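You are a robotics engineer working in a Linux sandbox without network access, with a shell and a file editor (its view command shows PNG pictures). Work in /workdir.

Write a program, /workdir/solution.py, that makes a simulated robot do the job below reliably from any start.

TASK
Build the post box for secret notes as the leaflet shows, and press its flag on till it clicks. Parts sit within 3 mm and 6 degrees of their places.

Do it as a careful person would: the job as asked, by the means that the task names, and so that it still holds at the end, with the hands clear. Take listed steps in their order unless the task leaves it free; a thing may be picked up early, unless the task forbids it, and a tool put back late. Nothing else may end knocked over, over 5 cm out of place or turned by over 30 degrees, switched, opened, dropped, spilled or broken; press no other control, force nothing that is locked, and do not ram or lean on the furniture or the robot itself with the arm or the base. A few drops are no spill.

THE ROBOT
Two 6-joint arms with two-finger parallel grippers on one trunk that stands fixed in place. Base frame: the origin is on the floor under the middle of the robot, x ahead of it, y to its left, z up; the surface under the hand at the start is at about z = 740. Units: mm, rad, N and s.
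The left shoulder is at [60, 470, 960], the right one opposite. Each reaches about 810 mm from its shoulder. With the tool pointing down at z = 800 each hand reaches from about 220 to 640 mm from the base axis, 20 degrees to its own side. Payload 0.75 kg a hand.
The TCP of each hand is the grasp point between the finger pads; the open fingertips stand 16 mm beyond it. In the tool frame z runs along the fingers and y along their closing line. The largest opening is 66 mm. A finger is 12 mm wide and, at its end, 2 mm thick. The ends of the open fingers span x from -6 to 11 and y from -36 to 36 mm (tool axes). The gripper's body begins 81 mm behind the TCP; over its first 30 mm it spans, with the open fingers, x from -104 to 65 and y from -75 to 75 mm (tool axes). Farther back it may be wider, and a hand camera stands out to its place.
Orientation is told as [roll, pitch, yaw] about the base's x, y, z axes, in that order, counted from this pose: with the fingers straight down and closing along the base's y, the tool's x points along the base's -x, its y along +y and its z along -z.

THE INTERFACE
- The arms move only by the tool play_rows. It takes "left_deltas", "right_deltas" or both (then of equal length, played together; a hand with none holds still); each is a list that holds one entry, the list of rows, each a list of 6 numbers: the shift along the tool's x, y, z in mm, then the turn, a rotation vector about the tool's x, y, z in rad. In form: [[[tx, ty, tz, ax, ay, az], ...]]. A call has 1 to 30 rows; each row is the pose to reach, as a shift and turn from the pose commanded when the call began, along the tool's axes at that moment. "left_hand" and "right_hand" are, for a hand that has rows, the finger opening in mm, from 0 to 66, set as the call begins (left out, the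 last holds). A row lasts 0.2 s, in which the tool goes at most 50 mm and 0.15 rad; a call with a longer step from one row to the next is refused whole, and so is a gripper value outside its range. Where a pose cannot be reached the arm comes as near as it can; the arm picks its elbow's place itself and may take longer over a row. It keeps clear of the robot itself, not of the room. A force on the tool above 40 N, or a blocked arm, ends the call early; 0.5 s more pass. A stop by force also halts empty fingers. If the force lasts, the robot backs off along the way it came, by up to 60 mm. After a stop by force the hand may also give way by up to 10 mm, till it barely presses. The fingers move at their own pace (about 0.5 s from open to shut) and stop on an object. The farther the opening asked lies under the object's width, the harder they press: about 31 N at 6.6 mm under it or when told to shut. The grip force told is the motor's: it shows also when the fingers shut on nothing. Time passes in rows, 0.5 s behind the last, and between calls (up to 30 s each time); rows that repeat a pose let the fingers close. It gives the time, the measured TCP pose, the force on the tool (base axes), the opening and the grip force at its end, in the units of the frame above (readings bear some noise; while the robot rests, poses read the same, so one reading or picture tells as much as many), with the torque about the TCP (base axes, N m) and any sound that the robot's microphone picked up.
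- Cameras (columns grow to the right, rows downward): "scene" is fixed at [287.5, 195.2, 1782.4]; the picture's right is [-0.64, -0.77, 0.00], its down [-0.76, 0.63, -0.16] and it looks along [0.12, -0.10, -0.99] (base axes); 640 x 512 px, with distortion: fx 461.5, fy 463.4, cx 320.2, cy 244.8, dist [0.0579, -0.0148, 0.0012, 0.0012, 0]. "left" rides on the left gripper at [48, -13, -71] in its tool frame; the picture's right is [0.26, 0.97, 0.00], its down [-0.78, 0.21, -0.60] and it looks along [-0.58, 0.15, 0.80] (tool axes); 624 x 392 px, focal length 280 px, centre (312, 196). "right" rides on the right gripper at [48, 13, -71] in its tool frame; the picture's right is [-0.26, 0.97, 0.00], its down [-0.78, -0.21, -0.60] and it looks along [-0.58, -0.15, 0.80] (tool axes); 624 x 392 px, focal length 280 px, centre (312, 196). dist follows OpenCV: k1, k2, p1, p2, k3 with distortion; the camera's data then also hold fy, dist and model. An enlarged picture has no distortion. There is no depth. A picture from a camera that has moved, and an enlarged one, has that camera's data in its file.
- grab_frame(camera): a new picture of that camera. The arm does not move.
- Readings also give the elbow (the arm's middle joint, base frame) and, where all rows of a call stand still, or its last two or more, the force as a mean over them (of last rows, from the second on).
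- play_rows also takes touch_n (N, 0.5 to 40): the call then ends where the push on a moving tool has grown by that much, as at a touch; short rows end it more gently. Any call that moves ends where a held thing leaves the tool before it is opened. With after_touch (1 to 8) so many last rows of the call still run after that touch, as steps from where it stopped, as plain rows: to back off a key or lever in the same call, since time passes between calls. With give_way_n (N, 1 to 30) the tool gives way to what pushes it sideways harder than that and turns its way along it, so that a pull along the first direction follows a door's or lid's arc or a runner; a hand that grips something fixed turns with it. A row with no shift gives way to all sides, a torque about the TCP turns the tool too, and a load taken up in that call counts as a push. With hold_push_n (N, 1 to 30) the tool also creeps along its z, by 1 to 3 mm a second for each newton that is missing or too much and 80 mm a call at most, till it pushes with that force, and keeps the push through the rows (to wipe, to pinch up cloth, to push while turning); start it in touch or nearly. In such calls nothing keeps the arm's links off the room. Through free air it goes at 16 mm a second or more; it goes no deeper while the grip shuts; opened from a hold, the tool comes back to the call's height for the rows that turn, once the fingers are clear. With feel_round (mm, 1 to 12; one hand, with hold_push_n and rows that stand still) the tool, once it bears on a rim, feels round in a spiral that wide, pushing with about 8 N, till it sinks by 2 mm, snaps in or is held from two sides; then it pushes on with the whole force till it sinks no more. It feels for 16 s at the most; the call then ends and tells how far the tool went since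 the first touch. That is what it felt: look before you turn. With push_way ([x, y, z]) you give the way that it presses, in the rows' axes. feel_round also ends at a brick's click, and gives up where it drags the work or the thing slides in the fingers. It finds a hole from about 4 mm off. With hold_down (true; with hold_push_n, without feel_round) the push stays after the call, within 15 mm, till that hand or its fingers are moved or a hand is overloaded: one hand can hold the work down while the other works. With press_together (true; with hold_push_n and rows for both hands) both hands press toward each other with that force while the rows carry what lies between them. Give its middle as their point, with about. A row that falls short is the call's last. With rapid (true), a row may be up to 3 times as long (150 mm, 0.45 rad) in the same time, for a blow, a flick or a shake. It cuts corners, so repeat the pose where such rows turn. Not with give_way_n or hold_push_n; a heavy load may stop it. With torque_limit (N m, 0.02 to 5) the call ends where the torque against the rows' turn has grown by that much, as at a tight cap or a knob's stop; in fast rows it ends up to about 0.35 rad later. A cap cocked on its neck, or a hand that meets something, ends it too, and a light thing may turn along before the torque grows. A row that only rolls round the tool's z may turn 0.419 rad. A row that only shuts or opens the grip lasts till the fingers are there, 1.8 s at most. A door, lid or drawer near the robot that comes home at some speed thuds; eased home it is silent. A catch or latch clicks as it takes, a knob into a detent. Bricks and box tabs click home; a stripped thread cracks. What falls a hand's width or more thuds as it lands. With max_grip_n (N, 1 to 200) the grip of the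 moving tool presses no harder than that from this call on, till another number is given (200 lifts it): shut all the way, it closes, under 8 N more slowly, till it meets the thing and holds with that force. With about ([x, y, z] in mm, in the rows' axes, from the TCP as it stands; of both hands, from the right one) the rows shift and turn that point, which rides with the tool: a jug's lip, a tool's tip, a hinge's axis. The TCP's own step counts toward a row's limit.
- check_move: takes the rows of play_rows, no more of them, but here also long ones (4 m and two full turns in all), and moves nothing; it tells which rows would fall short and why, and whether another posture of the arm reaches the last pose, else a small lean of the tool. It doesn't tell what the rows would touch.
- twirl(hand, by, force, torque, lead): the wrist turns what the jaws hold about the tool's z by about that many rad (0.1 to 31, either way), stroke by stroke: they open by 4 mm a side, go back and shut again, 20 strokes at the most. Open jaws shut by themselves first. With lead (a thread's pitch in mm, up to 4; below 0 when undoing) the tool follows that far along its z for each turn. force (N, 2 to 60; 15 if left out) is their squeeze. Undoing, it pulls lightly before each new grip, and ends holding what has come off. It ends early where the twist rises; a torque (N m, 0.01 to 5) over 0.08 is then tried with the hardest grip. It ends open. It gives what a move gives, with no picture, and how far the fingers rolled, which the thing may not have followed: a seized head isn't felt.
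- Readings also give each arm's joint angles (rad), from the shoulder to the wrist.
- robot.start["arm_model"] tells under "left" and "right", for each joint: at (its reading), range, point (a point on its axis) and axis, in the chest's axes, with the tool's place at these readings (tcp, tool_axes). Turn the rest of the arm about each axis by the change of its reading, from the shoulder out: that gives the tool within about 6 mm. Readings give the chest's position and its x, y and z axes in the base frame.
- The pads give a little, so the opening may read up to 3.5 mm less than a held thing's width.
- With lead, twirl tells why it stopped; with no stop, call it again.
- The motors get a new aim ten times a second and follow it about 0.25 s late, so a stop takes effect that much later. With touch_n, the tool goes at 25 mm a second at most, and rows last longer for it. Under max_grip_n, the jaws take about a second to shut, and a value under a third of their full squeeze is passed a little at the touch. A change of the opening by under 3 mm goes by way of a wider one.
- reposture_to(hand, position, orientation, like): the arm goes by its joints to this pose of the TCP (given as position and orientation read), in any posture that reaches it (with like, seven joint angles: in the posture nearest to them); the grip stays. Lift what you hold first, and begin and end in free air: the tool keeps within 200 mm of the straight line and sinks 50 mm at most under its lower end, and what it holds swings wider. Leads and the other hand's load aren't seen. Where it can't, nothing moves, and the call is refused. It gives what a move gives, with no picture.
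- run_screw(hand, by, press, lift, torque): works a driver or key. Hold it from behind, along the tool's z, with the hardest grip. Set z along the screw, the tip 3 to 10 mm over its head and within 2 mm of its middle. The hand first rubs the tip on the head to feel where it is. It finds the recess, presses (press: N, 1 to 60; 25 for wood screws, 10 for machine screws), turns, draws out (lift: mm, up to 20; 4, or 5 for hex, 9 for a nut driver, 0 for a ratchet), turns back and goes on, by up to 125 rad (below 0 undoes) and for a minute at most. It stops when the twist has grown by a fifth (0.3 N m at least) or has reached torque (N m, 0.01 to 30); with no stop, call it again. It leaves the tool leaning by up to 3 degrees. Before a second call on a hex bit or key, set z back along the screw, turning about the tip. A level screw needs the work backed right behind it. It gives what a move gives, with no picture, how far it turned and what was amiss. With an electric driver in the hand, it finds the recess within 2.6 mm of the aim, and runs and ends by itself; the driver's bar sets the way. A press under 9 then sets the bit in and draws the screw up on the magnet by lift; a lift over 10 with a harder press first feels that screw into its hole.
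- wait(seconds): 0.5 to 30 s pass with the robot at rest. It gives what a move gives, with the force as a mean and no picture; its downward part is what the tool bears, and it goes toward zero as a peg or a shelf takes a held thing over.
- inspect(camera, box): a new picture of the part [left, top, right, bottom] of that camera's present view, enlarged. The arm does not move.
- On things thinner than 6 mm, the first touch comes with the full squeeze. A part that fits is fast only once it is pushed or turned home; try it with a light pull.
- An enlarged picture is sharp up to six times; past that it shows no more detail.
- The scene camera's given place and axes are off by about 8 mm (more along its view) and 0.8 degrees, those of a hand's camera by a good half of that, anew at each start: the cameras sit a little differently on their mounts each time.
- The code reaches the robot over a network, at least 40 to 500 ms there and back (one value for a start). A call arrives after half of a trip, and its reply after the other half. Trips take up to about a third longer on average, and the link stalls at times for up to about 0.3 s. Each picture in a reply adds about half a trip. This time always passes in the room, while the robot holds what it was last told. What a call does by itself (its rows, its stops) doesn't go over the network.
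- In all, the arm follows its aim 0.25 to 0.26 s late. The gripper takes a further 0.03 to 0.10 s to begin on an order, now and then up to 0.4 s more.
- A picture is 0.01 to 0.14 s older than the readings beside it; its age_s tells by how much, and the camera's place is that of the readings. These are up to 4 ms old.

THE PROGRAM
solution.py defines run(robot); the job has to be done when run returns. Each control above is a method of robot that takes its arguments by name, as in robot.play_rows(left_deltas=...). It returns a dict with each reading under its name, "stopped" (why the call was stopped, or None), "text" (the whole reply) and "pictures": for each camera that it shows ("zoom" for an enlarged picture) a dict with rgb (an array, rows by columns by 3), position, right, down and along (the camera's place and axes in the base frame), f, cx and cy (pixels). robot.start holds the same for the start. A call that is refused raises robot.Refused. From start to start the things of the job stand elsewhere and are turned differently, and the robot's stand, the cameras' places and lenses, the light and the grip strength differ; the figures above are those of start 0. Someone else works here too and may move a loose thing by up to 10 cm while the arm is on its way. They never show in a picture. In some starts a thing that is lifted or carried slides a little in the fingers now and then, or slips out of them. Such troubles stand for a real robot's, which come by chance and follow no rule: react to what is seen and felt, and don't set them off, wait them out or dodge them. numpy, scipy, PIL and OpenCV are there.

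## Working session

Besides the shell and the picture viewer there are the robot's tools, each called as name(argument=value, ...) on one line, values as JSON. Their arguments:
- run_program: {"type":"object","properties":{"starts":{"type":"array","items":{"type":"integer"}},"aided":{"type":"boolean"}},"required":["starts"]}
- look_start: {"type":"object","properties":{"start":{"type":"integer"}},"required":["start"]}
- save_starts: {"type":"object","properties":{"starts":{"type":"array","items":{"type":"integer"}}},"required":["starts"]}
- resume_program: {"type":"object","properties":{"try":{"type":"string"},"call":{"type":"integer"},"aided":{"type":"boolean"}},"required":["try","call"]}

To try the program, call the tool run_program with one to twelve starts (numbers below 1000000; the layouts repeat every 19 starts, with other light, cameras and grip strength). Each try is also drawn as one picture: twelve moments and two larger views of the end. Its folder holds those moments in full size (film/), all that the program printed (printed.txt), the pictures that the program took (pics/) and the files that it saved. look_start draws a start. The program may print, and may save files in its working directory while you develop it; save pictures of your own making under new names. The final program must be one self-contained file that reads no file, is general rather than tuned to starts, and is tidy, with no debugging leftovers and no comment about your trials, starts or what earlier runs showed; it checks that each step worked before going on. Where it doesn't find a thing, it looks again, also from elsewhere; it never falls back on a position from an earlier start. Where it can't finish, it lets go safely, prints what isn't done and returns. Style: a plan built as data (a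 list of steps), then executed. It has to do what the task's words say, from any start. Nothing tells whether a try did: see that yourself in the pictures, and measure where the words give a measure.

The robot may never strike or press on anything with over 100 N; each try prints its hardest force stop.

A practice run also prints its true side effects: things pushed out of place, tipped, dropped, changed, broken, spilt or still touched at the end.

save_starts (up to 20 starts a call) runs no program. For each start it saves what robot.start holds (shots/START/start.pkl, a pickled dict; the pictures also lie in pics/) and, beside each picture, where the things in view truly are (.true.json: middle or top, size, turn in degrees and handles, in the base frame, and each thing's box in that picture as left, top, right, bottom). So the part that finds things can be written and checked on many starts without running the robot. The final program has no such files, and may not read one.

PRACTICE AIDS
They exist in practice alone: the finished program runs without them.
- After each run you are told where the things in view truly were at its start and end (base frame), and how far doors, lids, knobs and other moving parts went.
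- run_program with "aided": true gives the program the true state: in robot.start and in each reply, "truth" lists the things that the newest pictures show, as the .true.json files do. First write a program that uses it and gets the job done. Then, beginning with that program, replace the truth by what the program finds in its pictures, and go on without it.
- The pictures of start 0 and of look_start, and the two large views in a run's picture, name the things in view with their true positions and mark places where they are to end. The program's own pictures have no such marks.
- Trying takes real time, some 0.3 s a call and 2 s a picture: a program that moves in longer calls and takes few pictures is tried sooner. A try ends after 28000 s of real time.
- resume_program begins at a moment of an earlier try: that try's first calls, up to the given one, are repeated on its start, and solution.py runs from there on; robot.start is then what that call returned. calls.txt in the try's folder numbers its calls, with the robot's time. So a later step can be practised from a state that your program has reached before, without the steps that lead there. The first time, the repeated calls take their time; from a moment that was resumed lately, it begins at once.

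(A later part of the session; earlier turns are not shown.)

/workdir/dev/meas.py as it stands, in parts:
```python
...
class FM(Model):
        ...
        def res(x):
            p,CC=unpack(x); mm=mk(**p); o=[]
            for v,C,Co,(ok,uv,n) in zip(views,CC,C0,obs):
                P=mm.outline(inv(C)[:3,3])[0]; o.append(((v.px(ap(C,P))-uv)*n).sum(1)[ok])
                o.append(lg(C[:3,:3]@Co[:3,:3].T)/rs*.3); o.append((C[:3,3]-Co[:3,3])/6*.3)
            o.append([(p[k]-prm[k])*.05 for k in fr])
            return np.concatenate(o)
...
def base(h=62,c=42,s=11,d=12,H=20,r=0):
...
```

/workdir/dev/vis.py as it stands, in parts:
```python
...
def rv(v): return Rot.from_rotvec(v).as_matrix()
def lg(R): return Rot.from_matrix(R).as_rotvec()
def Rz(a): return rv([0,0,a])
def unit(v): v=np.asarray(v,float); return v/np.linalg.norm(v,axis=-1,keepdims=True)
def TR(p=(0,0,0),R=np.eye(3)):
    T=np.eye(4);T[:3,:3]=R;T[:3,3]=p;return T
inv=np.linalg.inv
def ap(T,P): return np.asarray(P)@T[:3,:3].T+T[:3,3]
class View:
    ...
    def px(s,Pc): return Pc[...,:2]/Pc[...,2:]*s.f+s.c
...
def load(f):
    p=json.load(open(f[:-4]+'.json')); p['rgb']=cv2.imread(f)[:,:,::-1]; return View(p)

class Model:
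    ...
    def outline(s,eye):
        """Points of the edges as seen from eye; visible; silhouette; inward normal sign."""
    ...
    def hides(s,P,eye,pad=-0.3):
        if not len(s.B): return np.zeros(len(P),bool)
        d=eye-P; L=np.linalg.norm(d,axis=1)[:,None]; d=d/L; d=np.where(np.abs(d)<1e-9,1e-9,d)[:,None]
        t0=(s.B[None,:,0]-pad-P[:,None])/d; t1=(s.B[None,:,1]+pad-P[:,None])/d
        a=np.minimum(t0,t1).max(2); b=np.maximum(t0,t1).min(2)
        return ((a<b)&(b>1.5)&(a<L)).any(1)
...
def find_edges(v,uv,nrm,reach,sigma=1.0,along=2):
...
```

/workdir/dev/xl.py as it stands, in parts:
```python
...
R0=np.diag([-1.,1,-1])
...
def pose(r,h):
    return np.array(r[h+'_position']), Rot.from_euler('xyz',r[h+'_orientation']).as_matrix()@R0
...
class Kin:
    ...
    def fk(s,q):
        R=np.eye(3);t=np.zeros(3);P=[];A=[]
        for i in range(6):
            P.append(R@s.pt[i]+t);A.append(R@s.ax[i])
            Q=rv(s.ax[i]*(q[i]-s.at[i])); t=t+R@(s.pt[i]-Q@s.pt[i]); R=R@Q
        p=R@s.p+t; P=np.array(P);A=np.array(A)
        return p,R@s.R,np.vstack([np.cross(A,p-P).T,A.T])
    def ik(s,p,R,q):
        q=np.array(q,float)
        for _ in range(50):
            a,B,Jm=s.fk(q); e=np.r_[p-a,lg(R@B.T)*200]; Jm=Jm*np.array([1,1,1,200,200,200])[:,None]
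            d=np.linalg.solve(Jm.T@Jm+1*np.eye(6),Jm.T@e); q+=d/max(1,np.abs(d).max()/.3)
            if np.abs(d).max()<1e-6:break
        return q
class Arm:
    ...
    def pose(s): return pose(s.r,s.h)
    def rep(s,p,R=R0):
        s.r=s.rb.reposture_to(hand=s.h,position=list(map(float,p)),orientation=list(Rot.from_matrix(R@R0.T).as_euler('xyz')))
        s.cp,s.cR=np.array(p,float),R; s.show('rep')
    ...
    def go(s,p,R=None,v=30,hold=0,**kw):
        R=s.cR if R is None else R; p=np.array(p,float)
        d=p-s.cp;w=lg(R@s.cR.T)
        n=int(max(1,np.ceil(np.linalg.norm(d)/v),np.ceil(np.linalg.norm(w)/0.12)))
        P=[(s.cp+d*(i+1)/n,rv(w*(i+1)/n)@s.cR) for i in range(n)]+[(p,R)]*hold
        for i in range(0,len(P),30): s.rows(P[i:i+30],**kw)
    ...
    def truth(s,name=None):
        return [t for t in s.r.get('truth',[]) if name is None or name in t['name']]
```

run_program(starts=[6,25], aided=true)

```text
start 6: the program ran to its end; ended at 109 s after 76 calls; force stops 0; side effects: none; picture: runs/007_start6/film.png
truly, at the start (base frame, mm): post box base middle [423.0, 9.0, 750.0], turned 179.0 degrees; grooved post middle [280.0, 26.0, 785.0], turned -100.0 degrees; grooved post middle [384.0, 227.0, 785.0], turned -19.0 degrees; grooved post middle [504.0, 114.0, 785.0], turned -60.0 degrees; grooved post middle [349.0, 117.0, 785.0], turned 174.0 degrees; slotted wall middle [328.0, -205.0, 783.0], turned -90.0 degrees; plywood wall middle [404.0, -205.0, 783.0], turned -90.0 degrees; plywood wall middle [366.0, -205.0, 783.0], turned -90.0 degrees; plywood wall middle [442.0, -205.0, 783.0], turned -90.0 degrees; post box roof middle [488.0, 228.0, 765.0], turned 158.0 degrees; flag middle [297.0, -68.0, 769.0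], turned 143.0 degrees; stick-on wax seal middle [412.0, 405.0, 787.0], turned -90.0 degrees
truly, at the end (base frame, mm): post box base middle [423.0, 9.0, 750.0], turned 179.0 degrees; grooved post middle [280.0, 26.0, 785.0], turned -100.0 degrees; grooved post middle [384.0, 227.0, 785.0], turned -19.0 degrees; grooved post middle [504.0, 114.0, 785.0], turned -60.0 degrees; grooved post middle [349.0, 117.0, 785.0], turned 174.0 degrees; slotted wall middle [328.0, -205.0, 783.0], turned -90.0 degrees; plywood wall middle [404.0, -205.0, 783.0], turned -90.0 degrees; plywood wall middle [366.0, -205.0, 783.0], turned -90.0 degrees; plywood wall middle [442.0, -205.0, 783.0], turned -90.0 degrees; post box roof middle [488.0, 228.0, 765.0], turned 158.0 degrees; flag middle [297.0, -68.0, 769.0], turned 143.0 degrees; stick-on wax seal middle [412.0, 405.0, 787.0], turned -90.0 degrees; creased sheet right corner middle [342.0, 513.0, 751.0], turned to -16.0 degrees (shut -180.0, open 0.0); seal holder middle [443.0, 405.0, 762.0], turned -90.0 degrees; note bundle middle [395.0, -445.0, 748.0], turned -6.0 degrees; pink mailer left inner wall middle [363.0, -554.0, 741.0], turned to 0.0 degrees (shut 90.0, open 0.0)
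truly, parts that move: creased sheet right corner turns from -180 (shut) to 0 (open) degrees: -16 at the start, -16 to -16 on the way, -16 at the end; creased sheet front flap turns from 180 (shut) to 0 (open) degrees: 17.9 at the start, 17.9 to 17.9 on the way, 17.9 at the end; pink mailer left inner wall turns from 90 (shut) to 0 (open) degrees: 0 at the start, 0 to 0 on the way, 0 at the end; pink mailer left wall top turns from 90 (shut) to 0 (open) degrees: 0 at the start, 0 to 0 on the way, 0 at the end; pink mailer left front ear turns from 90 (shut) to 0 (open) degrees: -0 at the start, -0 to -0 on the way, -0 at the end; pink mailer left outer wall turns from 90 (shut) to 0 (open) degrees: -0 at the start, -0 to -0 on the way, -0 at the end; pink mailer left back ear turns from 90 (shut) to 0 (open) degrees: 0 at the start, 0 to 0 on the way, 0 at the end; creased sheet hem turns from 180 (shut) to 0 (open) degrees: 20 at the start, 20 to 20 on the way, 20 at the end
dq [ 6 20  5  0  7  5] F [-4.6, -6.8, -0.7] w 66.2 
 47.4  r [284.9 -67.6 935.2] e [  0.7  -3.3 -11.4] dq [ -7  21   4  10   1 -11] F [2.4, 3.8, -0.6] w 66.2 
 49.6  r [405.2 -56.9 982.7] e [ -2.1  -1.8 -11. ] dq [ 2  9 17 -5 -4  3] F [-4.4, -4.5, -2.0] w 66.2 
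 52.3  r [339.5 -34.5 934. ] e [  2.3  -4.7 -15.3] dq [-11  27   1   5   7  -9] F [3.5, 4.0, 0.2] w 66.2 
 54.4  r [373.5   1.4 916.1] e [ -5.7  -3.6 -12.3] dq [ 8 10 23 -4 -2 -1] F [-3.2, -4.5, 0.0] w 66.2 
 58.2  r [ 300. -400. 1050.] e [-2.   1.9 -4.2] dq [7 6 8 3 0 6] F [3.2, 0.6, 0.7] w 66.2 
 62.6  l [436.4  66.7 947.2] e [ -2.8   5.9 -10.4] dq [-5 -1 35 -2 -5  4] F [-5.6, 5.0, -0.8] w 66.1 
 67.3  l [327.9  18.7 916.4] e [-2.3  6.9 -9.9] dq [-2  1 27  5 -2 -5] F [-1.6, 4.0, 0.2] w 66.1 
 69.8  l [337.6  34.3 889.6] e [ -3.7   1.6 -12.4] dq [ 7 19  8 -1 -2  9] F [1.4, -2.7, 0.0] w 66.1 
 72.6  l [411.4 187.9 898.1] e [-5.1  3.2 -8.7] dq [  0   8  14 -13  -3  12] F [-1.9, -0.1, 0.0] w 66.1 
 73.9  l [411.4 187.9 913.1] e [ -5.2   2.4 -17.4] dq [ 0 32 10 -9  0  2] F [-0.3, 0.0, -2.4] w 66.1 
 75.2  l [411.4 187.9 898.1] e [-0.6  0.6 -3.9] dq [  0   9  -7 -13   4  12] F [0.3, -0.9, 0.7] w 66.1 
 76.6  l [419.6 142.1 881.6] e [-4.3  1.5 -8.8] dq [ 1 10 12  2 -4 -3] F [-3.3, 2.5, 1.2] w 66.1 
 78.5  l [385.7 105.5 975.2] e [ -1.9   5.3 -22.3] dq [-6 27 27  3 -8 -7] F [-0.4, 0.5, -2.2] w 66.1 
 81.7  l [350.4  33.4 973.8] e [ -1.1   3.8 -11.7] dq [-4  8 23  2 -7 -7] F [-2.3, 4.7, -0.9] w 66.1 
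 83.6  l [304.8 -16.4 968.4] e [ -0.9   4.2 -11.1] dq [-3  6 23  6 -1 -8] F [-1.4, 6.4, -1.0] w 66.1 
 84.8  l [304.8 -16.4 983.4] e [ -0.3   3.1 -12. ] dq [-2 10 18  4 -2 -1] F [-2.3, 6.0, -1.5] w 66.1 
 86.0  l [304.8 -16.4 968.4] e [-0.   1.3 -7.7] dq [-3  8  9  6 -1 -6] F [0.1, -2.0, 1.7] w 66.1 
 90.1  l [359.   49.3 968.8] e [ -2.1  -1.1 -20. ] dq [ 5 38  2 -1  0  8] F [3.3, -5.3, -0.4] w 66.1 
 93.4  l [242.2   9.1 884.2] e [-0.3  6.9 -8.9] dq [-3  3 22  7 -4 -3] F [-0.1, 4.5, 1.2] w 66.1 
 95.9  l [347.6  85.4 922.4] e [ -5.1   5.5 -20.9] dq [ 2 30 19 -1 -1  2] F [-0.8, -0.8, -2.2] w 66.1 
 99.6  l [415.9  43.2 916.8] e [ -2.    4.4 -12. ] dq [-3 11 18  3  0  4] F [-4.2, 4.8, -0.5] w 66.1 
103.7  l [335.1  -4.3 881. ] e [ -0.5   6.  -12. ] dq [-6 12 17  9 -4 -7] F [-1.0, 5.9, 0.8] w 66.1 
106.3  l [374.2 119.9 895.7] e [ -3.5  -0.3 -12.8] dq [  6  26  -1 -10   3  17] F [3.4, -3.1, -1.0] w 66.1 
109.3  l [ 300.  400. 1050.] e [ -1.   -1.7 -12.4] dq [  6  22  23   2 -14  -3] F [-1.1, -0.8, -2.2] w 66.1

start 25: the program ran to its end; ended at 146 s after 76 calls; force stops 0; side effects: none; picture: runs/007_start25/film.png
truly, at the start (base frame, mm): post box base middle [423.0, 9.0, 750.0], turned 179.0 degrees; grooved post middle [280.0, 26.0, 785.0], turned -100.0 degrees; grooved post middle [384.0, 227.0, 785.0], turned -19.0 degrees; grooved post middle [504.0, 114.0, 785.0], turned -60.0 degrees; grooved post middle [349.0, 117.0, 785.0], turned 174.0 degrees; slotted wall middle [328.0, -205.0, 783.0], turned -90.0 degrees; plywood wall middle [404.0, -205.0, 783.0], turned -90.0 degrees; plywood wall middle [366.0, -205.0, 783.0], turned -90.0 degrees; plywood wall middle [442.0, -205.0, 783.0], turned -90.0 degrees; post box roof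 middle [488.0, 228.0, 765.0], turned 158.0 degrees; flag middle [297.0, -68.0, 769.0], turned 143.0 degrees; stick-on wax seal middle [412.0, 405.0, 787.0], turned -90.0 degrees; seal holder middle [443.0, 405.0, 762.0], turned -90.0 degrees; note bundle middle [395.0, -445.0, 748.0], turned -6.0 degrees
truly, at the end (base frame, mm): post box base middle [423.0, 9.0, 750.0], turned 179.0 degrees; grooved post middle [280.0, 26.0, 785.0], turned -100.0 degrees; grooved post middle [384.0, 227.0, 785.0], turned -19.0 degrees; grooved post middle [504.0, 114.0, 785.0], turned -60.0 degrees; grooved post middle [349.0, 117.0, 785.0], turned 174.0 degrees; slotted wall middle [328.0, -205.0, 783.0], turned -90.0 degrees; plywood wall middle [404.0, -205.0, 783.0], turned -90.0 degrees; plywood wall middle [366.0, -205.0, 783.0], turned -90.0 degrees; plywood wall middle [442.0, -205.0, 783.0], turned -90.0 degrees; post box roof middle [488.0, 228.0, 765.0], turned 158.0 degrees; flag middle [297.0, -68.0, 769.0], turned 143.0 degrees; seal holder middle [443.0, 405.0, 762.0], turned -90.0 degrees; note bundle middle [395.0, -445.0, 748.0], turned -6.0 degrees; pink mailer left inner wall middle [363.0, -554.0, 741.0], turned to 0.0 degrees (shut 90.0, open 0.0); pink mailer left wall top middle [363.0, -585.0, 741.0], turned to 0.0 degrees (shut 90.0, open 0.0); pink mailer left front ear middle [280.0, -622.0, 741.0], turned to -0.0 degrees (shut 90.0, open 0.0)
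truly, parts that move: creased sheet right corner turns from -180 (shut) to 0 (open) degrees: -16 at the start, -16 to -16 on the way, -16 at the end; creased sheet front flap turns from 180 (shut) to 0 (open) degrees: 17.9 at the start, 17.9 to 17.9 on the way, 17.9 at the end; pink mailer left inner wall turns from 90 (shut) to 0 (open) degrees: 0 at the start, 0 to 0 on the way, 0 at the end; pink mailer left wall top turns from 90 (shut) to 0 (open) degrees: 0 at the start, 0 to 0 on the way, 0 at the end; pink mailer left front ear turns from 90 (shut) to 0 (open) degrees: -0 at the start, -0 to -0 on the way, -0 at the end; pink mailer left outer wall turns from 90 (shut) to 0 (open) degrees: -0 at the start, -0 to -0 on the way, -0 at the end; pink mailer left lid wing turns from 90 (shut) to 0 (open) degrees: 0 at the start, 0 to 0 on the way, 0 at the end; pink mailer left back ear turns from 90 (shut) to 0 (open) degrees: 0 at the start, 0 to 0 on the way, 0 at the end
12.3] dq [ 3  7 26  2 -9  7] F [-4.8, -6.3, -1.5] w 66.1 
 61.4  r [284.9 -67.6 935.2] e [  0.8  -2.5 -13. ] dq [-5 25  2  7  3 -4] F [2.7, 4.4, -1.4] w 66.1 
 64.7  r [405.2 -56.9 982.7] e [ -3.3  -3.4 -11.1] dq [ 2  0 34 -6 -9  4] F [-4.8, -3.8, -1.2] w 66.1 
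 68.5  r [339.5 -34.5 934. ] e [ -1.1  -1.4 -18. ] dq [-2 32  3  5 -1  2] F [3.0, 4.9, -1.2] w 66.1 
 71.5  r [373.5   1.4 916.1] e [ -4.8  -4.5 -11.6] dq [ 3  2 31 -1 -7 -5] F [-3.6, -4.6, -1.3] w 66.1 
 76.4  r [ 300. -400. 1050.] e [ 2.   0.9 -3.4] dq [ 2 20 -7  2  5  7] F [2.6, 0.9, 0.1] w 66.1 
 81.2  l [436.4  66.7 947.2] e [ -2.3   2.1 -10.7] dq [ 2 14  8 -3  5 16] F [-4.6, 4.1, -1.1] w 66.2 
 86.8  l [327.9  18.7 916.4] e [ -1.7   5.4 -11.3] dq [ -4  10  18   8  -3 -10] F [-2.0, 5.0, -0.3] w 66.2 
 90.3  l [337.6  34.3 889.6] e [ -4.   -0.1 -13.2] dq [ 7 28 -5  8  6  1] F [1.1, -3.1, -1.3] w 66.2 
 94.1  l [411.4 187.9 898.1] e [-5.1  0.9 -7.5] dq [ 6  7 14 -5 -6  2] F [-3.2, 1.5, 0.4] w 66.2 
 96.2  l [411.4 187.9 913.1] e [ -6.3   0.9 -16.5] dq [ 4 29 12 -4 -1  2] F [-0.8, -0.3, -3.2] w 66.2 
 98.5  l [411.4 187.9 898.1] e [-1.2 -0.9 -3.2] dq [ 4  9 -3 -8  0  9] F [1.2, -0.5, 2.5] w 66.2 
100.9  l [419.6 142.1 881.6] e [-5.4  3.2 -8.3] dq [ 2  5 19 -2 -5 -6] F [-3.2, 2.4, 0.8] w 66.2 
104.0  l [385.7 105.5 975.2] e [ -1.5   4.4 -21.8] dq [-5 32 21  3 -6 -6] F [0.1, 0.4, -2.5] w 66.2 
108.1  l [350.4  33.4 973.8] e [ -1.3   3.5 -11. ] dq [-3 13 15  4  0 -1] F [-2.5, 4.9, -2.0] w 66.2 
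111.0  l [304.8 -16.4 968.4] e [ -2.3   2.4 -12.1] dq [ 2 15 12  5  2 -6] F [-1.8, 6.3, -1.0] w 66.2 
113.2  l [304.8 -16.4 983.4] e [ -1.4   1.2 -11.4] dq [ 2 19  2  3  6  0] F [-3.1, 5.9, -1.6] w 66.2 
115.5  l [304.8 -16.4 968.4] e [-1.2 -0.4 -6.6] dq [  2  17 -10   5  11  -8] F [0.8, -0.9, 0.9] w 66.2 
120.5  l [359.   49.3 968.8] e [ -2.2   0.9 -20.3] dq [ 3 35  7  0  1  4] F [1.6, -2.1, -1.5] w 66.2 
124.7  l [242.2   9.1 884.2] e [-0.8  6.9 -9.6] dq [ 0  5 25  0 -7  2] F [-0.3, 4.7, 1.3] w 66.2 
128.0  l [347.6  85.4 922.4] e [ -1.5   3.8 -17.7] dq [-3 36 -3  0 18  1] F [-0.1, -1.3, -2.7] w 66.2 
132.6  l [415.9  43.2 916.8] e [ -3.5   3.6 -11.6] dq [-1  9 21  6 -3  6] F [-3.9, 4.5, -1.4] w 66.2 
137.5  l [335.1  -4.3 881. ] e [ -1.6   5.9 -10.1] dq [-3  8 16  9 -1 -6] F [-2.8, 5.6, -0.6] w 66.2 
141.2  l [374.2 119.9 895.7] e [ -2.1   2.8 -13.9] dq [ -1  29   0 -10   4   9] F [2.9, -3.8, -1.3] w 66.2 
145.3  l [ 300.  400. 1050.] e [ -3.9  -0.3 -10.3] dq [ 1 12 25  5 -4 -8] F [-0.4, 0.1, -1.7] w 66.2
```

```bash
cd /workdir; cat > dev/fk1.py <<'E'
import sys; sys.path.insert(0,'/workdir/dev')
from meas import *
import pickle, xl
def omaps(v,s):
    L=cv2.GaussianBlur(np.log(v.img+25),(0,0),s); gx=cv2.Sobel(L,-1,1,0)/8; gy=cv2.Sobel(L,-1,0,1)/8
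    dark=cv2.dilate((v.img.max(2)<32).astype(np.uint8),np.ones((7,7)))>0
    M=[]
    for a in np.arange(8)*np.pi/8:
        n=np.linalg.norm(gx*np.cos(a)+gy*np.sin(a),axis=2); t=np.linalg.norm(-gx*np.sin(a)+gy*np.cos(a),axis=2)
        M.append(np.where(dark,.25,np.clip((n-t)*s/.12,0,1)))
    return np.array(M),dark
def locate(v,m,T,W=70):
    C=inv(v.T)@T; M,dark=omaps(v,2.); pad=400; M=np.pad(M,((0,0),(pad,pad),(pad,pad)),constant_values=.25)
    best=[]
    for roll in (-.08,-.04,0,.04,.08):
      for sc in (.92,.96,1,1.04,1.08):
        C1=C.copy(); C1[:3,:3]=rv(unit(C[:3,3])*roll)@C[:3,:3]; C1[:3,3]*=sc
        eye=inv(C1)[:3,3]; P,ok,sil,side,a,b=m.outline(eye); ok&=~m.hides(P,eye)
        uv=v.px(ap(C1,P[ok])); t=v.px(ap(C1,P[ok]+m.t[ok]*.1))-uv; o=np.round(np.arctan2(t[:,0],-t[:,1])/np.pi*8).astype(int)%8
        S=0
        for (x,y),k in zip(np.round(uv).astype(int)+pad,o): S=S+M[k,y-W:y+W+1,x-W:x+W+1]
        y,x=np.unravel_index(S.argmax(),S.shape); best.append((S.max()/len(o),C1,np.array([x-W,y-W])))
    sc,C,d=max(best,key=lambda b:b[0])
    c=v.px(C[:3,3]); C=TR(R=rv(np.cross(unit(C[:3,3]),unit(np.r_[(c+d-v.c)/v.f,1]))))@C
    for reach in (6,4,3,2,2):
        eye=inv(C)[:3,3]; P,ok,sil,side,a,b=m.outline(eye); ok&=~m.hides(P,eye)
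        uv=v.px(ap(C,P)); t=unit(v.px(ap(C,P+m.t*.1))-uv); n=np.c_[-t[:,1],t[:,0]]
        H,Wd=v.img.shape[:2]; ok&=(uv>4).all(1)&(uv<[Wd-4,H-4]).all(1)
        ok&=~dark[np.clip(uv[:,1],0,H-1).astype(int),np.clip(uv[:,0],0,Wd-1).astype(int)]
        d,g=find_edges(v,uv,n,reach,along=1); ok&=g>0.02
        q=uv+d[:,None]*n
        r=least_squares(lambda x:((v.px(ap(C@TR(x[:3],rv(x[3:]/100)),P))-q)*n).sum(1)[ok],np.zeros(6),loss='cauchy',f_scale=reach/6)
        C=C@TR(r.x[:3],rv(r.x[3:]/100))
    return C,sc,np.median(np.abs(r.fun)),ok.sum()
if __name__=='__main__':
  m=base(s=10.3,d=14); T=TR([423,9,740],Rz(np.radians(179)))
  for run in ('007_start6','007_start25'):
    st,out=pickle.load(open(f'runs/{run}/data.pkl','rb')); res=[]
    for h,q,(p,R),pic in out:
        v=View(pic); C,sc,med,n=locate(v,m,T)
        cam=T@inv(C); X=inv(TR(p,R))@v.T; true=cam@inv(X)
        res.append((h,q,p,R,true,med,n))
        print(h[0],q.round(2),'dp',(true[:3,3]-p).round(1),'rot tool',np.degrees(lg(R.T@true[:3,:3])).round(1),'%.2f %.2f'%(sc,med),n)
    pickle.dump((st,res),open(f'runs/{run}/res.pkl','wb'))
E
python3 dev/fk1.py
```

```text
r [ 1.04  0.64  1.25 -0.24  1.07 -0.19] dp [ 2.1 -0.3 -1.1] rot tool [-2.9 -0.1  3.9] 0.87 0.23 269
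r [ 0.4   0.73  1.21  0.74  1.35 -1.76] dp [0.8 1.1 7.2] rot tool [ 1.2 -2.3  2.8] 0.85 0.39 263
r [ 0.66  0.62  1.24  0.39  1.16 -1.54] dp [0.2 2.7 3.6] rot tool [-0.1 -2.   3.5] 0.83 0.27 280
r [ 0.97  0.9   0.5  -0.01  1.67  1.55] dp [ 3.2 -2.7  0.5] rot tool [0.  3.2 2.6] 0.83 0.17 275
r [ 0.97  0.96  0.32 -0.01  1.78  1.55] dp [ 3.5 -2.   0.4] rot tool [0.1 3.1 2.3] 0.82 0.15 276
r [ 0.97  0.94  0.46 -0.01  1.68  1.55] dp [ 3.1 -2.7  0.5] rot tool [-0.   3.3  2.5] 0.84 0.17 273
r [ 0.62  0.72  0.84  0.38  1.6  -0.7 ] dp [0.3 2.5 3.6] rot tool [-2.  -1.6  2.5] 0.83 0.21 277
r [ 0.62  0.55  1.42  0.52  1.05 -1.15] dp [2.2 2.9 3.8] rot tool [-0.8 -1.9  3.7] 0.84 0.29 252
r [ 1.28  0.82  0.98 -0.56  1.36  1.64] dp [ 3.2 -4.9 -1.9] rot tool [0.3 3.1 3.2] 0.81 0.45 251
r [ 0.86  0.62  1.14  0.11  1.25 -0.33] dp [1.7 1.9 0.8] rot tool [-2.6 -0.6  3.4] 0.86 0.24 291
r [ 0.86  0.62  1.11  0.11  1.28 -0.33] dp [1.5 2.  0.6] rot tool [-2.6 -0.7  3.4] 0.85 0.20 294
r [ 0.86  0.63  1.12  0.11  1.25 -0.33] dp [1.  2.3 1.2] rot tool [-2.4 -0.5  3.5] 0.83 0.22 271
r [ 1.35  0.37  1.86 -0.94  0.76  1.48] dp [ 5.2 -4.7 -0.7] rot tool [-0.1  2.2  4.6] 0.87 0.45 243
r [ 0.96  0.87  0.73 -0.08  1.5  -1.17] dp [-0.3  1.2 -0.4] rot tool [-1.7 -2.3  2.7] 0.79 0.16 237
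r [ 1.18  0.17  1.93 -0.51  0.64  1.12] dp [ 4.4 -2.7  1. ] rot tool [-0.7  1.9  4.7] 0.87 0.36 282
r [ 0.81  0.59  1.    0.18  1.46 -0.  ] dp [1.6 1.9 1.2] rot tool [-2.7  0.1  2.9] 0.81 0.18 296
r [ 1.04  0.39  1.56 -0.16  0.86  1.16] dp [ 4.2 -2.4 -0.5] rot tool [-1.   2.1  4.3] 0.84 0.25 279
r [ 1.04  0.65  1.14 -0.15  1.16  1.68] dp [ 3.8 -3.4  0.4] rot tool [0.4 3.2 3.8] 0.79 0.15 248
l [ 0.76  0.67  0.97  0.14  1.44 -1.34] dp [1.1 0.3 3.4] rot tool [-0.   0.9 -0.2] 0.84 0.16 293
l [ 1.16  0.48  1.47 -0.4   1.    1.4 ] dp [-1.5 -0.1  5.4] rot tool [ 0.1 -0.4 -0.2] 0.83 0.23 256
l [ 1.15  0.48  1.6  -0.49  0.84  0.74] dp [-1.4 -0.1  4.6] rot tool [ 0.  -0.6 -0. ] 0.82 0.29 243
l [ 0.39  0.32  1.94  0.98  0.88 -1.56] dp [-1.8  2.4  0.6] rot tool [0.6 0.8 0.1] 0.86 0.41 242
l [ 0.39  0.31  1.92  0.95  0.91 -1.52] dp [-1.6  2.3  0.3] rot tool [0.5 0.8 0.2] 0.83 0.43 231
l [ 0.39  0.32  1.92  0.98  0.89 -1.56] dp [-2.2  2.   0.5] rot tool [0.4 0.8 0.2] 0.83 0.41 233
l [ 0.5   0.43  1.79  0.91  0.84 -1.37] dp [-1.4  2.6  0.3] rot tool [0.6 0.7 0.1] 0.82 0.34 228
l [ 0.78  0.33  1.51  0.16  1.11 -0.56] dp [1.2 1.8 3.4] rot tool [-0.3  0.6  0. ] 0.84 0.21 284
l [ 1.01  0.46  1.26 -0.07  1.23  0.99] dp [0.4 1.5 4.6] rot tool [-0.3 -0.2 -0.2] 0.85 0.17 273
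l [ 1.23  0.62  1.04 -0.35  1.41  1.56] dp [-0.7  0.6  5.9] rot tool [ 0.2 -0.4 -0.5] 0.82 0.21 269
l [ 1.23  0.62  0.99 -0.35  1.46  1.55] dp [-0.5  1.3  6.2] rot tool [ 0.2 -0.4 -0.6] 0.83 0.22 272
l [ 1.23  0.62  1.03 -0.35  1.41  1.56] dp [-0.8  1.   6.8] rot tool [ 0.2 -0.2 -0.5] 0.83 0.22 279
l [ 1.02  0.5   1.25 -0.18  1.28 -0.42] dp [2.3 0.2 5.8] rot tool [-0.2  0.3 -0.2] 0.81 0.17 306
l [ 1.48  0.56  1.6  -0.9   1.12  1.68] dp [-4.2 -0.8  6.1] rot tool [ 0.9 -0.9 -0.9] 0.67 0.32 171
l [0.93 0.26 1.84 0.01 0.64 0.37] dp [-1.3  1.1  4.1] rot tool [-0.2  0.2  0.2] 0.86 0.26 283
l [ 0.86  0.69  1.05  0.03  1.31 -1.19] dp [1.4 0.3 4. ] rot tool [-0.   0.5 -0.1] 0.81 0.13 265
l [ 1.22  0.71  1.21 -0.54  1.2   1.06] dp [-2.1 -0.8  5.7] rot tool [ 0.  -0.7 -0.3] 0.89 0.27 258
l [ 0.72  0.26  1.96  0.64  0.5  -0.73] dp [-1.6  1.7  2.8] rot tool [0.5 0.6 0.3] 0.78 0.30 245
r [ 1.04  0.63  1.26 -0.25  1.07 -0.19] dp [ 2.4 -3.   5.8] rot tool [-2.8  0.1  3.7] 0.83 0.25 265
r [ 0.4   0.73  1.22  0.74  1.34 -1.76] dp [ 6.5 -2.8  9.9] rot tool [ 1.1 -2.2  3.1] 0.87 0.51 259
r [ 0.66  0.62  1.25  0.4   1.16 -1.54] dp [ 4.8 -0.   9.5] rot tool [ 0.  -1.9  3.4] 0.84 0.33 278
r [ 0.97  0.9   0.5  -0.01  1.67  1.55] dp [-0.2 -2.6  6.6] rot tool [0.3 3.3 2.4] 0.85 0.17 277
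r [ 0.97  0.99  0.27 -0.01  1.81  1.55] dp [ 0.3 -2.1  7. ] rot tool [0.3 3.2 2.1] 0.85 0.16 280
r [ 0.97  0.94  0.47 -0.01  1.68  1.55] dp [-0.5 -3.   6.9] rot tool [0.1 3.4 2.4] 0.86 0.15 276
r [ 0.62  0.72  0.86  0.38  1.6  -0.7 ] dp [ 4.  -1.3  8.3] rot tool [-1.9 -1.4  2.3] 0.82 0.24 291
r [ 0.62  0.55  1.42  0.52  1.05 -1.15] dp [ 5.3 -2.1  8.8] rot tool [-0.7 -1.7  3.6] 0.83 0.41 261
r [ 1.29  0.82  0.97 -0.56  1.37  1.63] dp [-2.4 -5.3  2.9] rot tool [0.5 3.4 3. ] 0.83 0.59 259
r [ 0.86  0.63  1.13  0.11  1.25 -0.33] dp [ 2.8 -1.8  6.9] rot tool [-2.5 -0.4  3.4] 0.79 0.28 291
r [ 0.86  0.63  1.1   0.11  1.29 -0.33] dp [ 2.8 -1.7  6.8] rot tool [-2.5 -0.3  3.3] 0.81 0.28 289
r [ 0.85  0.63  1.12  0.11  1.25 -0.33] dp [ 2.8 -1.4  7. ] rot tool [-2.4 -0.3  3.4] 0.79 0.25 280
r [ 1.35  0.36  1.87 -0.94  0.76  1.49] dp [-0.3 -6.9  4.1] rot tool [0.5 2.7 4.6] 0.83 0.50 240
r [ 0.96  0.86  0.74 -0.08  1.49 -1.17] dp [2.9 1.2 6.7] rot tool [-1.7 -2.   2.6] 0.82 0.16 236
r [ 1.18  0.18  1.92 -0.51  0.64  1.13] dp [ 0.8 -7.   5.3] rot tool [-0.6  2.2  4.6] 0.84 0.43 272
r [ 0.81  0.59  1.02  0.18  1.46 -0.  ] dp [ 1.9 -2.   6.8] rot tool [-2.5  0.3  2.8] 0.83 0.22 308
r [ 1.05  0.39  1.56 -0.16  0.85  1.17] dp [ 0.6 -5.9  5. ] rot tool [-0.9  2.5  4.3] 0.83 0.28 279
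r [ 1.03  0.64  1.15 -0.14  1.16  1.67] dp [-0.4 -4.7  6. ] rot tool [0.5 3.5 3.7] 0.76 0.16 247
l [ 0.77  0.69  0.95  0.14  1.44 -1.33] dp [-5.2  0.3  4.5] rot tool [ 0.1  1.5 -0.2] 0.81 0.21 286
l [ 1.16  0.48  1.46 -0.39  1.    1.39] dp [-0.7 -5.7  7.6] rot tool [ 0.   0.4 -0.1] 0.80 0.31 252
l [ 1.15  0.48  1.58 -0.48  0.85  0.74] dp [-4.3 -5.5  5.3] rot tool [ 0.   0.1 -0. ] 0.81 0.52 244
l [ 0.39  0.32  1.94  0.98  0.88 -1.57] dp [-5.8  0.3  3.3] rot tool [ 0.9  1.4 -0.2] 0.78 0.51 205
l [ 0.39  0.31  1.92  0.96  0.91 -1.52] dp [-6.5  0.3  3.6] rot tool [ 0.7  1.4 -0.2] 0.76 0.58 208
l [ 0.39  0.32  1.92  0.98  0.89 -1.56] dp [-7.  -0.1  4.7] rot tool [ 0.5  1.7 -0. ] 0.83 0.65 235
l [ 0.5   0.42  1.8   0.9   0.84 -1.38] dp [-7.4 -0.2  3.3] rot tool [0.4 1.3 0.1] 0.82 0.67 238
l [ 0.78  0.33  1.5   0.16  1.11 -0.56] dp [-4.2 -2.   4.8] rot tool [-0.4  1.2 -0. ] 0.82 0.28 284
l [ 1.01  0.46  1.25 -0.07  1.24  0.99] dp [ 1.8 -3.8  6.5] rot tool [-0.3  0.6 -0.2] 0.80 0.22 263
l [ 1.23  0.62  1.03 -0.35  1.42  1.56] dp [ 1.6 -4.   8.1] rot tool [ 0.1  0.3 -0.5] 0.81 0.36 268
l [ 1.23  0.62  0.98 -0.35  1.47  1.55] dp [ 2.  -4.   8.2] rot tool [ 0.   0.3 -0.6] 0.79 0.31 260
l [ 1.23  0.62  1.01 -0.35  1.43  1.56] dp [ 1.8 -3.9  9.3] rot tool [ 0.   0.5 -0.5] 0.80 0.33 272
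l [ 1.02  0.49  1.25 -0.18  1.28 -0.42] dp [-3.1 -2.5  5.5] rot tool [-0.1  0.9 -0.2] 0.81 0.25 296
l [ 1.48  0.56  1.61 -0.91  1.12  1.68] dp [-5.5 -5.5  5.7] rot tool [ 1.2 -0.8 -1.3] 0.72 0.43 188
l [0.92 0.26 1.82 0.01 0.66 0.37] dp [-3.7 -4.7  5.9] rot tool [-0.4  0.8  0.2] 0.85 0.40 279
l [ 0.87  0.69  1.05  0.03  1.31 -1.19] dp [-4.6  0.1  4.7] rot tool [ 0.2  1.3 -0.1] 0.82 0.22 276
l [ 1.22  0.71  1.21 -0.54  1.21  1.06] dp [-3.  -6.8  6.4] rot tool [ 0.   0.  -0.3] 0.79 0.47 259
l [ 0.72  0.26  1.97  0.64  0.5  -0.74] dp [-5.6 -2.2  6.5] rot tool [0.5 1.5 0.1] 0.80 0.50 247
```

```bash
cd /workdir; cat > dev/fk2.py <<'E'
import sys; sys.path.insert(0,'/workdir/dev')
from fk1 import *
for run in ('007_start6','007_start25'):
    st,res=pickle.load(open(f'runs/{run}/res.pkl','rb'))
    print({k:v for k,v in st['pictures']['scene'].items() if k!='rgb'}); print({k:v for k,v in st['pictures']['left'].items() if k!='rgb'})
    for h in ('right','left'):
        k=xl.Kin(st,h); D=[r for r in res if r[0]==h]
        print('fk vs reading',np.abs([k.fk(q)[0]-p for _,q,p,R,*_ in D]).max(0))
        def f(x):
            o=[]
            for _,q,p,R,true,med,n in D:
                a,B,_=k.fk(q+x[:6]/100); a0,B0,_=k.fk(q)
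                T=TR(x[12:15],Rz(x[15]/100))@TR(a,B)@inv(TR(a0,B0))@TR(p,R)@TR(x[6:9],rv(x[9:12]/100))
                o.append(np.r_[true[:3,3]-T[:3,3],lg(true[:3,:3]@T[:3,:3].T)*200])
            return np.r_[np.ravel(o),x[:6]*.1,x[6:9]*.1,x[9:12]*1,x[12:15]*1,x[15]*2]
        r=least_squares(f,np.zeros(16)); e=r.fun[:len(D)*6].reshape(-1,6)
        print(run,h,'dq deg',np.degrees(r.x[:6]/100),'mount',r.x[6:9],np.degrees(r.x[9:12]/100),r.x[12:]); print('  rms',e[:,:3].std(0),np.degrees(e[:,3:].std(0)/200))
# lens
m=base(s=10.3,d=14); T=TR([423,9,740],Rz(np.radians(179)))
for run in ('007_start6','007_start25'):
  st,out=pickle.load(open(f'runs/{run}/data.pkl','rb'))
  for h in ('right','left'):
    obs=[]
    for hh,q,_,pic in out:
        if hh!=h: continue
        v=View(pic); C,*_=locate(v,m,T); eye=inv(C)[:3,3]; P,ok,sil,side,a,b=m.outline(eye); ok&=~m.hides(P,eye)&(m.P[:,2]>19)
        uv=v.px(ap(C,P)); t=unit(v.px(ap(C,P+m.t*.1))-uv); n=np.c_[-t[:,1],t[:,0]]; ok&=(uv>4).all(1)&(uv<[620,388]).all(1)
        d,g=find_edges(v,uv,n,3,along=1); ok&=g>.03
        obs.append((C,P[ok],(uv+d[:,None]*n)[ok],n[ok]))
    def f(x):
        o=[]
        for (C,P,q,n),w in zip(obs,x[4:].reshape(-1,6)):
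            Q=ap(C@TR(w[:3],rv(w[3:]/100)),P); u=Q[:,:2]/Q[:,2:]; u=u*(1+x[3]/100*(u**2).sum(1))[:,None]
            o.append(((u*(v.f+x[0])+v.c+x[1:3]-q)*n).sum(1))
        return np.concatenate(o)
    r=least_squares(f,np.zeros(4+6*len(obs)),loss='cauchy',f_scale=.4,max_nfev=20); print(run,h,r.x[:4],np.median(np.abs(r.fun)))
E
python3 dev/fk2.py
```

```text
{'position': array([ 211.7, -511.5, 1494.4]), 'right': array([ 0.93, -0.36,  0.  ]), 'down': array([-0.28, -0.72, -0.63]), 'along': array([ 0.23,  0.59, -0.77]), 'f': 605.0, 'cx': 320.2, 'cy': 244.8, 'fy': 607.4, 'dist': array([ 0.06, -0.01,  0.  ,  0.  ,  0.  ]), 'model': 'radial', 'age_s': 0.028}
{'position': array([ 232.5,   61.7, 1133.8]), 'right': array([-0.25,  0.97,  0.02]), 'down': array([0.78, 0.19, 0.59]), 'along': array([ 0.57,  0.17, -0.81]), 'f': 280.4, 'cx': 312.0, 'cy': 196.0, 'age_s': 0.024}
fk vs reading [0.45 0.44 0.88]
007_start6 right dq deg [-1.   -0.23  0.17  2.7   0.03  1.59] mount [-2.9   0.51  1.88] [-0.26  0.43  0.03] [-0.07 -0.12  0.48 -0.11]
  rms [0.73 0.34 1.01] [0.18 0.24 0.11]
fk vs reading [0.69 0.71 0.65]
007_start6 left dq deg [ 0.24 -0.27  0.11 -0.88  0.15  0.85] mount [ 0.36  0.78 -3.68] [ 0.26  0.2  -0.01] [ 0.16 -0.14 -0.92 -0.21]
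  rms [0.82 0.37 0.82] [0.2  0.18 0.09]
{'position': array([ 140.5,  633.6, 1398.1]), 'right': array([-0.93, -0.36,  0.  ]), 'down': array([-0.23,  0.6 , -0.77]), 'along': array([ 0.28, -0.72, -0.64]), 'f': 697.9, 'cx': 320.2, 'cy': 244.8, 'fy': 700.7, 'dist': array([ 0.06, -0.01,  0.  ,  0.  ,  0.  ]), 'model': 'radial', 'age_s': 0.068}
{'position': array([ 281.6,  119.6, 1076.7]), 'right': array([-0.25,  0.97,  0.02]), 'down': array([0.78, 0.19, 0.59]), 'along': array([ 0.57,  0.17, -0.81]), 'f': 280.4, 'cx': 312.0, 'cy': 196.0, 'age_s': 0.044}
fk vs reading [0.58 0.83 0.87]
007_start25 right dq deg [-1.   -0.09  0.07  2.72  0.06  1.58] mount [-0.67 -2.02 -5.38] [-0.1   0.62  0.  ] [-0.04  0.21  0.77 -0.02]
  rms [0.79 0.63 1.  ] [0.18 0.21 0.14]
fk vs reading [0.57 0.63 0.84]
007_start25 left dq deg [ 0.29 -0.35  0.32 -0.85  0.13  1.1 ] mount [-1.66 -4.66 -5.16] [ 0.2   0.79 -0.02] [ 0.45  0.13 -0.93 -0.51]
  rms [1.01 0.51 0.94] [0.32 0.28 0.13]
007_start6 right [ 3.57  0.41  6.89 -1.38] 0.24086764820610687
007_start6 left [-0.65  0.24  4.72 -2.26] 0.25355600930323724
007_start25 right [ 4.32  0.05  8.09 -1.63] 0.26699452612504204
007_start25 left [ 0.4  -0.67 10.5  -3.85] 0.3397026222274179
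```

```bash
cd /workdir; cat > solution.py <<'E'
import sys; sys.path.insert(0,'/workdir/dev')
sys.stdout=open('log.txt','w',buffering=1)
from xl import *
import vis
OFF={'right':np.radians([-1,-.2,.1,2.7,0,1.6]),'left':np.radians([.25,-.3,.2,-.87,.15,.9])}
def box(pic,P,mm):
    v=vis.View(pic); Q=vis.ap(vis.inv(v.T),np.array(P,float)); c=v.px(Q); H,W=pic['rgb'].shape[:2]
    hx=mm/Q[2]*v.f;hy=hx*H/W
    c=np.clip(c,[hx,hy],[W-hx,H-hy])
    return [float(x) for x in (c[0]-hx,c[1]-hy,c[0]+hx,c[1]+hy)]
def true(a): return a.k.fk(a.q()+OFF[a.h])[:2]
def to(a,p,R,n=2,**kw):
    q=a.k.ik(np.array(p,float),R,a.q())-OFF[a.h]; P,Q=a.k.fk(q)[:2]; a.go(P,Q,hold=1,v=15,**kw)
    for i in range(n): a.go(a.cp+.8*(p-true(a)[0]),hold=1)
def run(robot):
    L=Arm(robot,'left');R=Arm(robot,'right'); sc=robot.start['pictures']['scene']
    def zoom(P,mm): robot.inspect(camera='scene',box=box(sc,P,mm))
    R.rep([300,-400,1050]);L.rep([400,250,1000])
    Q=Rz(np.radians(-22))@R0
    to(L,[488,228,840],Q,0); to(L,[488,228,783],Q); L.go(L.cp,hand=0,hold=4)
    robot.grab_frame(camera='left')
    c=(L.cp.copy(),L.cR)
    L.go(L.cp+[0,0,150],v=15); print(L.truth('roof'))
    L.go([400,50,1000],rv([-1.9,0,0])@R0,hold=2);print(L.truth('roof'))
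    zoom(L.pose()[0]+L.cR@[0,0,40],110)
    L.go([400,50,1000],rv([-1.0,0,0])@R0,hold=2)
    zoom(L.pose()[0]+L.cR@[0,0,40],110)
    L.go(c[0]+[0,0,100],c[1]);L.go(c[0],v=10,hold=1);L.go(L.cp,hand=66,hold=3);L.go([400,350,1000]); print(L.truth('roof'))
    Q=Rz(np.radians(-37+90))@R0
    to(R,[292,-72,880],Q,0,hand=40); robot.grab_frame(camera='right')
    R.go([300,-300,1000],R0)
    S=np.array([423-42,9-52.3-4.8,0])+[-1,0.7,0]
    to(R,S+[0,0,820],R0,0,hand=24); to(R,S+[0,0,785],R0); robot.grab_frame(camera='right'); to(R,S+[0,0,767],R0,1);R.go(R.cp,hand=0,hold=4); robot.grab_frame(camera='right')
    for i in range(3):
        R.go(R.cp+[5,-15,0],Rz(.2)@R.cR,v=3,hold=1); print(R.truth('base'))
    R.go(R.cp,hand=24,hold=3); R.go(R.cp+[0,0,150],v=15); zoom([423,0,750],150);print(R.truth('base'))
E
```

```text
(no output)
```

run_program(starts=[6], aided=true)

```text
start 6: the program ran to its end; ended at 65 s after 35 calls; force stops 0; side effects: none; picture: runs/008_start6/film.png
truly, at the start (base frame, mm): post box base middle [423.0, 9.0, 750.0], turned 179.0 degrees; grooved post middle [280.0, 26.0, 785.0], turned -100.0 degrees; grooved post middle [384.0, 227.0, 785.0], turned -19.0 degrees; grooved post middle [504.0, 114.0, 785.0], turned -60.0 degrees; grooved post middle [349.0, 117.0, 785.0], turned 174.0 degrees; slotted wall middle [328.0, -205.0, 783.0], turned -90.0 degrees; plywood wall middle [404.0, -205.0, 783.0], turned -90.0 degrees; plywood wall middle [366.0, -205.0, 783.0], turned -90.0 degrees; plywood wall middle [442.0, -205.0, 783.0], turned -90.0 degrees; post box roof middle [488.0, 228.0, 765.0], turned 158.0 degrees; flag middle [297.0, -68.0, 769.0], turned 143.0 degrees; stick-on wax seal middle [412.0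, 405.0, 787.0], turned -90.0 degrees
truly, at the end (base frame, mm): post box base middle [426.0, 12.0, 750.0], turned 178.0 degrees; grooved post middle [384.0, 227.0, 785.0], turned -19.0 degrees; grooved post middle [349.0, 117.0, 785.0], turned 174.0 degrees; slotted wall middle [328.0, -205.0, 783.0], turned -90.0 degrees; plywood wall middle [404.0, -205.0, 783.0], turned -90.0 degrees; plywood wall middle [366.0, -205.0, 783.0], turned -90.0 degrees; plywood wall middle [442.0, -205.0, 783.0], turned -90.0 degrees; post box roof middle [489.0, 226.0, 765.0], turned 159.0 degrees; stick-on wax seal middle [412.0, 405.0, 787.0], turned -90.0 degrees; seal holder middle [443.0, 405.0, 762.0], turned -90.0 degrees; creased sheet right corner middle [342.0, 513.0, 751.0], turned to -16.0 degrees (shut -180.0, open 0.0); leaflet middle [745.0, -26.0, 873.0], turned -85.0 degrees; creased sheet front flap middle [359.0, 630.0, 750.0], turned to 17.9 degrees (shut 180.0, open 0.0); creased sheet middle [435.0, 630.0, 740.0], turned -90.0 degrees; creased sheet hem middle [507.0, 630.0, 749.0], turned to 20.0 degrees (shut 180.0, open 0.0)
truly, parts that move: pink mailer left inner wall turns from 90 (shut) to 0 (open) degrees: 0 at the start, 0 to 0 on the way, 0 at the end; pink mailer left wall top turns from 90 (shut) to 0 (open) degrees: 0 at the start, 0 to 0 on the way, 0 at the end; pink mailer left front ear turns from 90 (shut) to 0 (open) degrees: -0 at the start, -0 to -0 on the way, -0 at the end; pink mailer left outer wall turns from 90 (shut) to 0 (open) degrees: -0 at the start, -0 to -0 on the way, -0 at the end; creased sheet right corner turns from -180 (shut) to 0 (open) degrees: -16 at the start, -16 to -16 on the way, -16 at the end; creased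 sheet hem turns from 180 (shut) to 0 (open) degrees: 20 at the start, 20 to 20 on the way, 20 at the end; creased sheet front flap turns from 180 (shut) to 0 (open) degrees: 17.9 at the start, 17.9 to 17.9 on the way, 17.9 at the end
```

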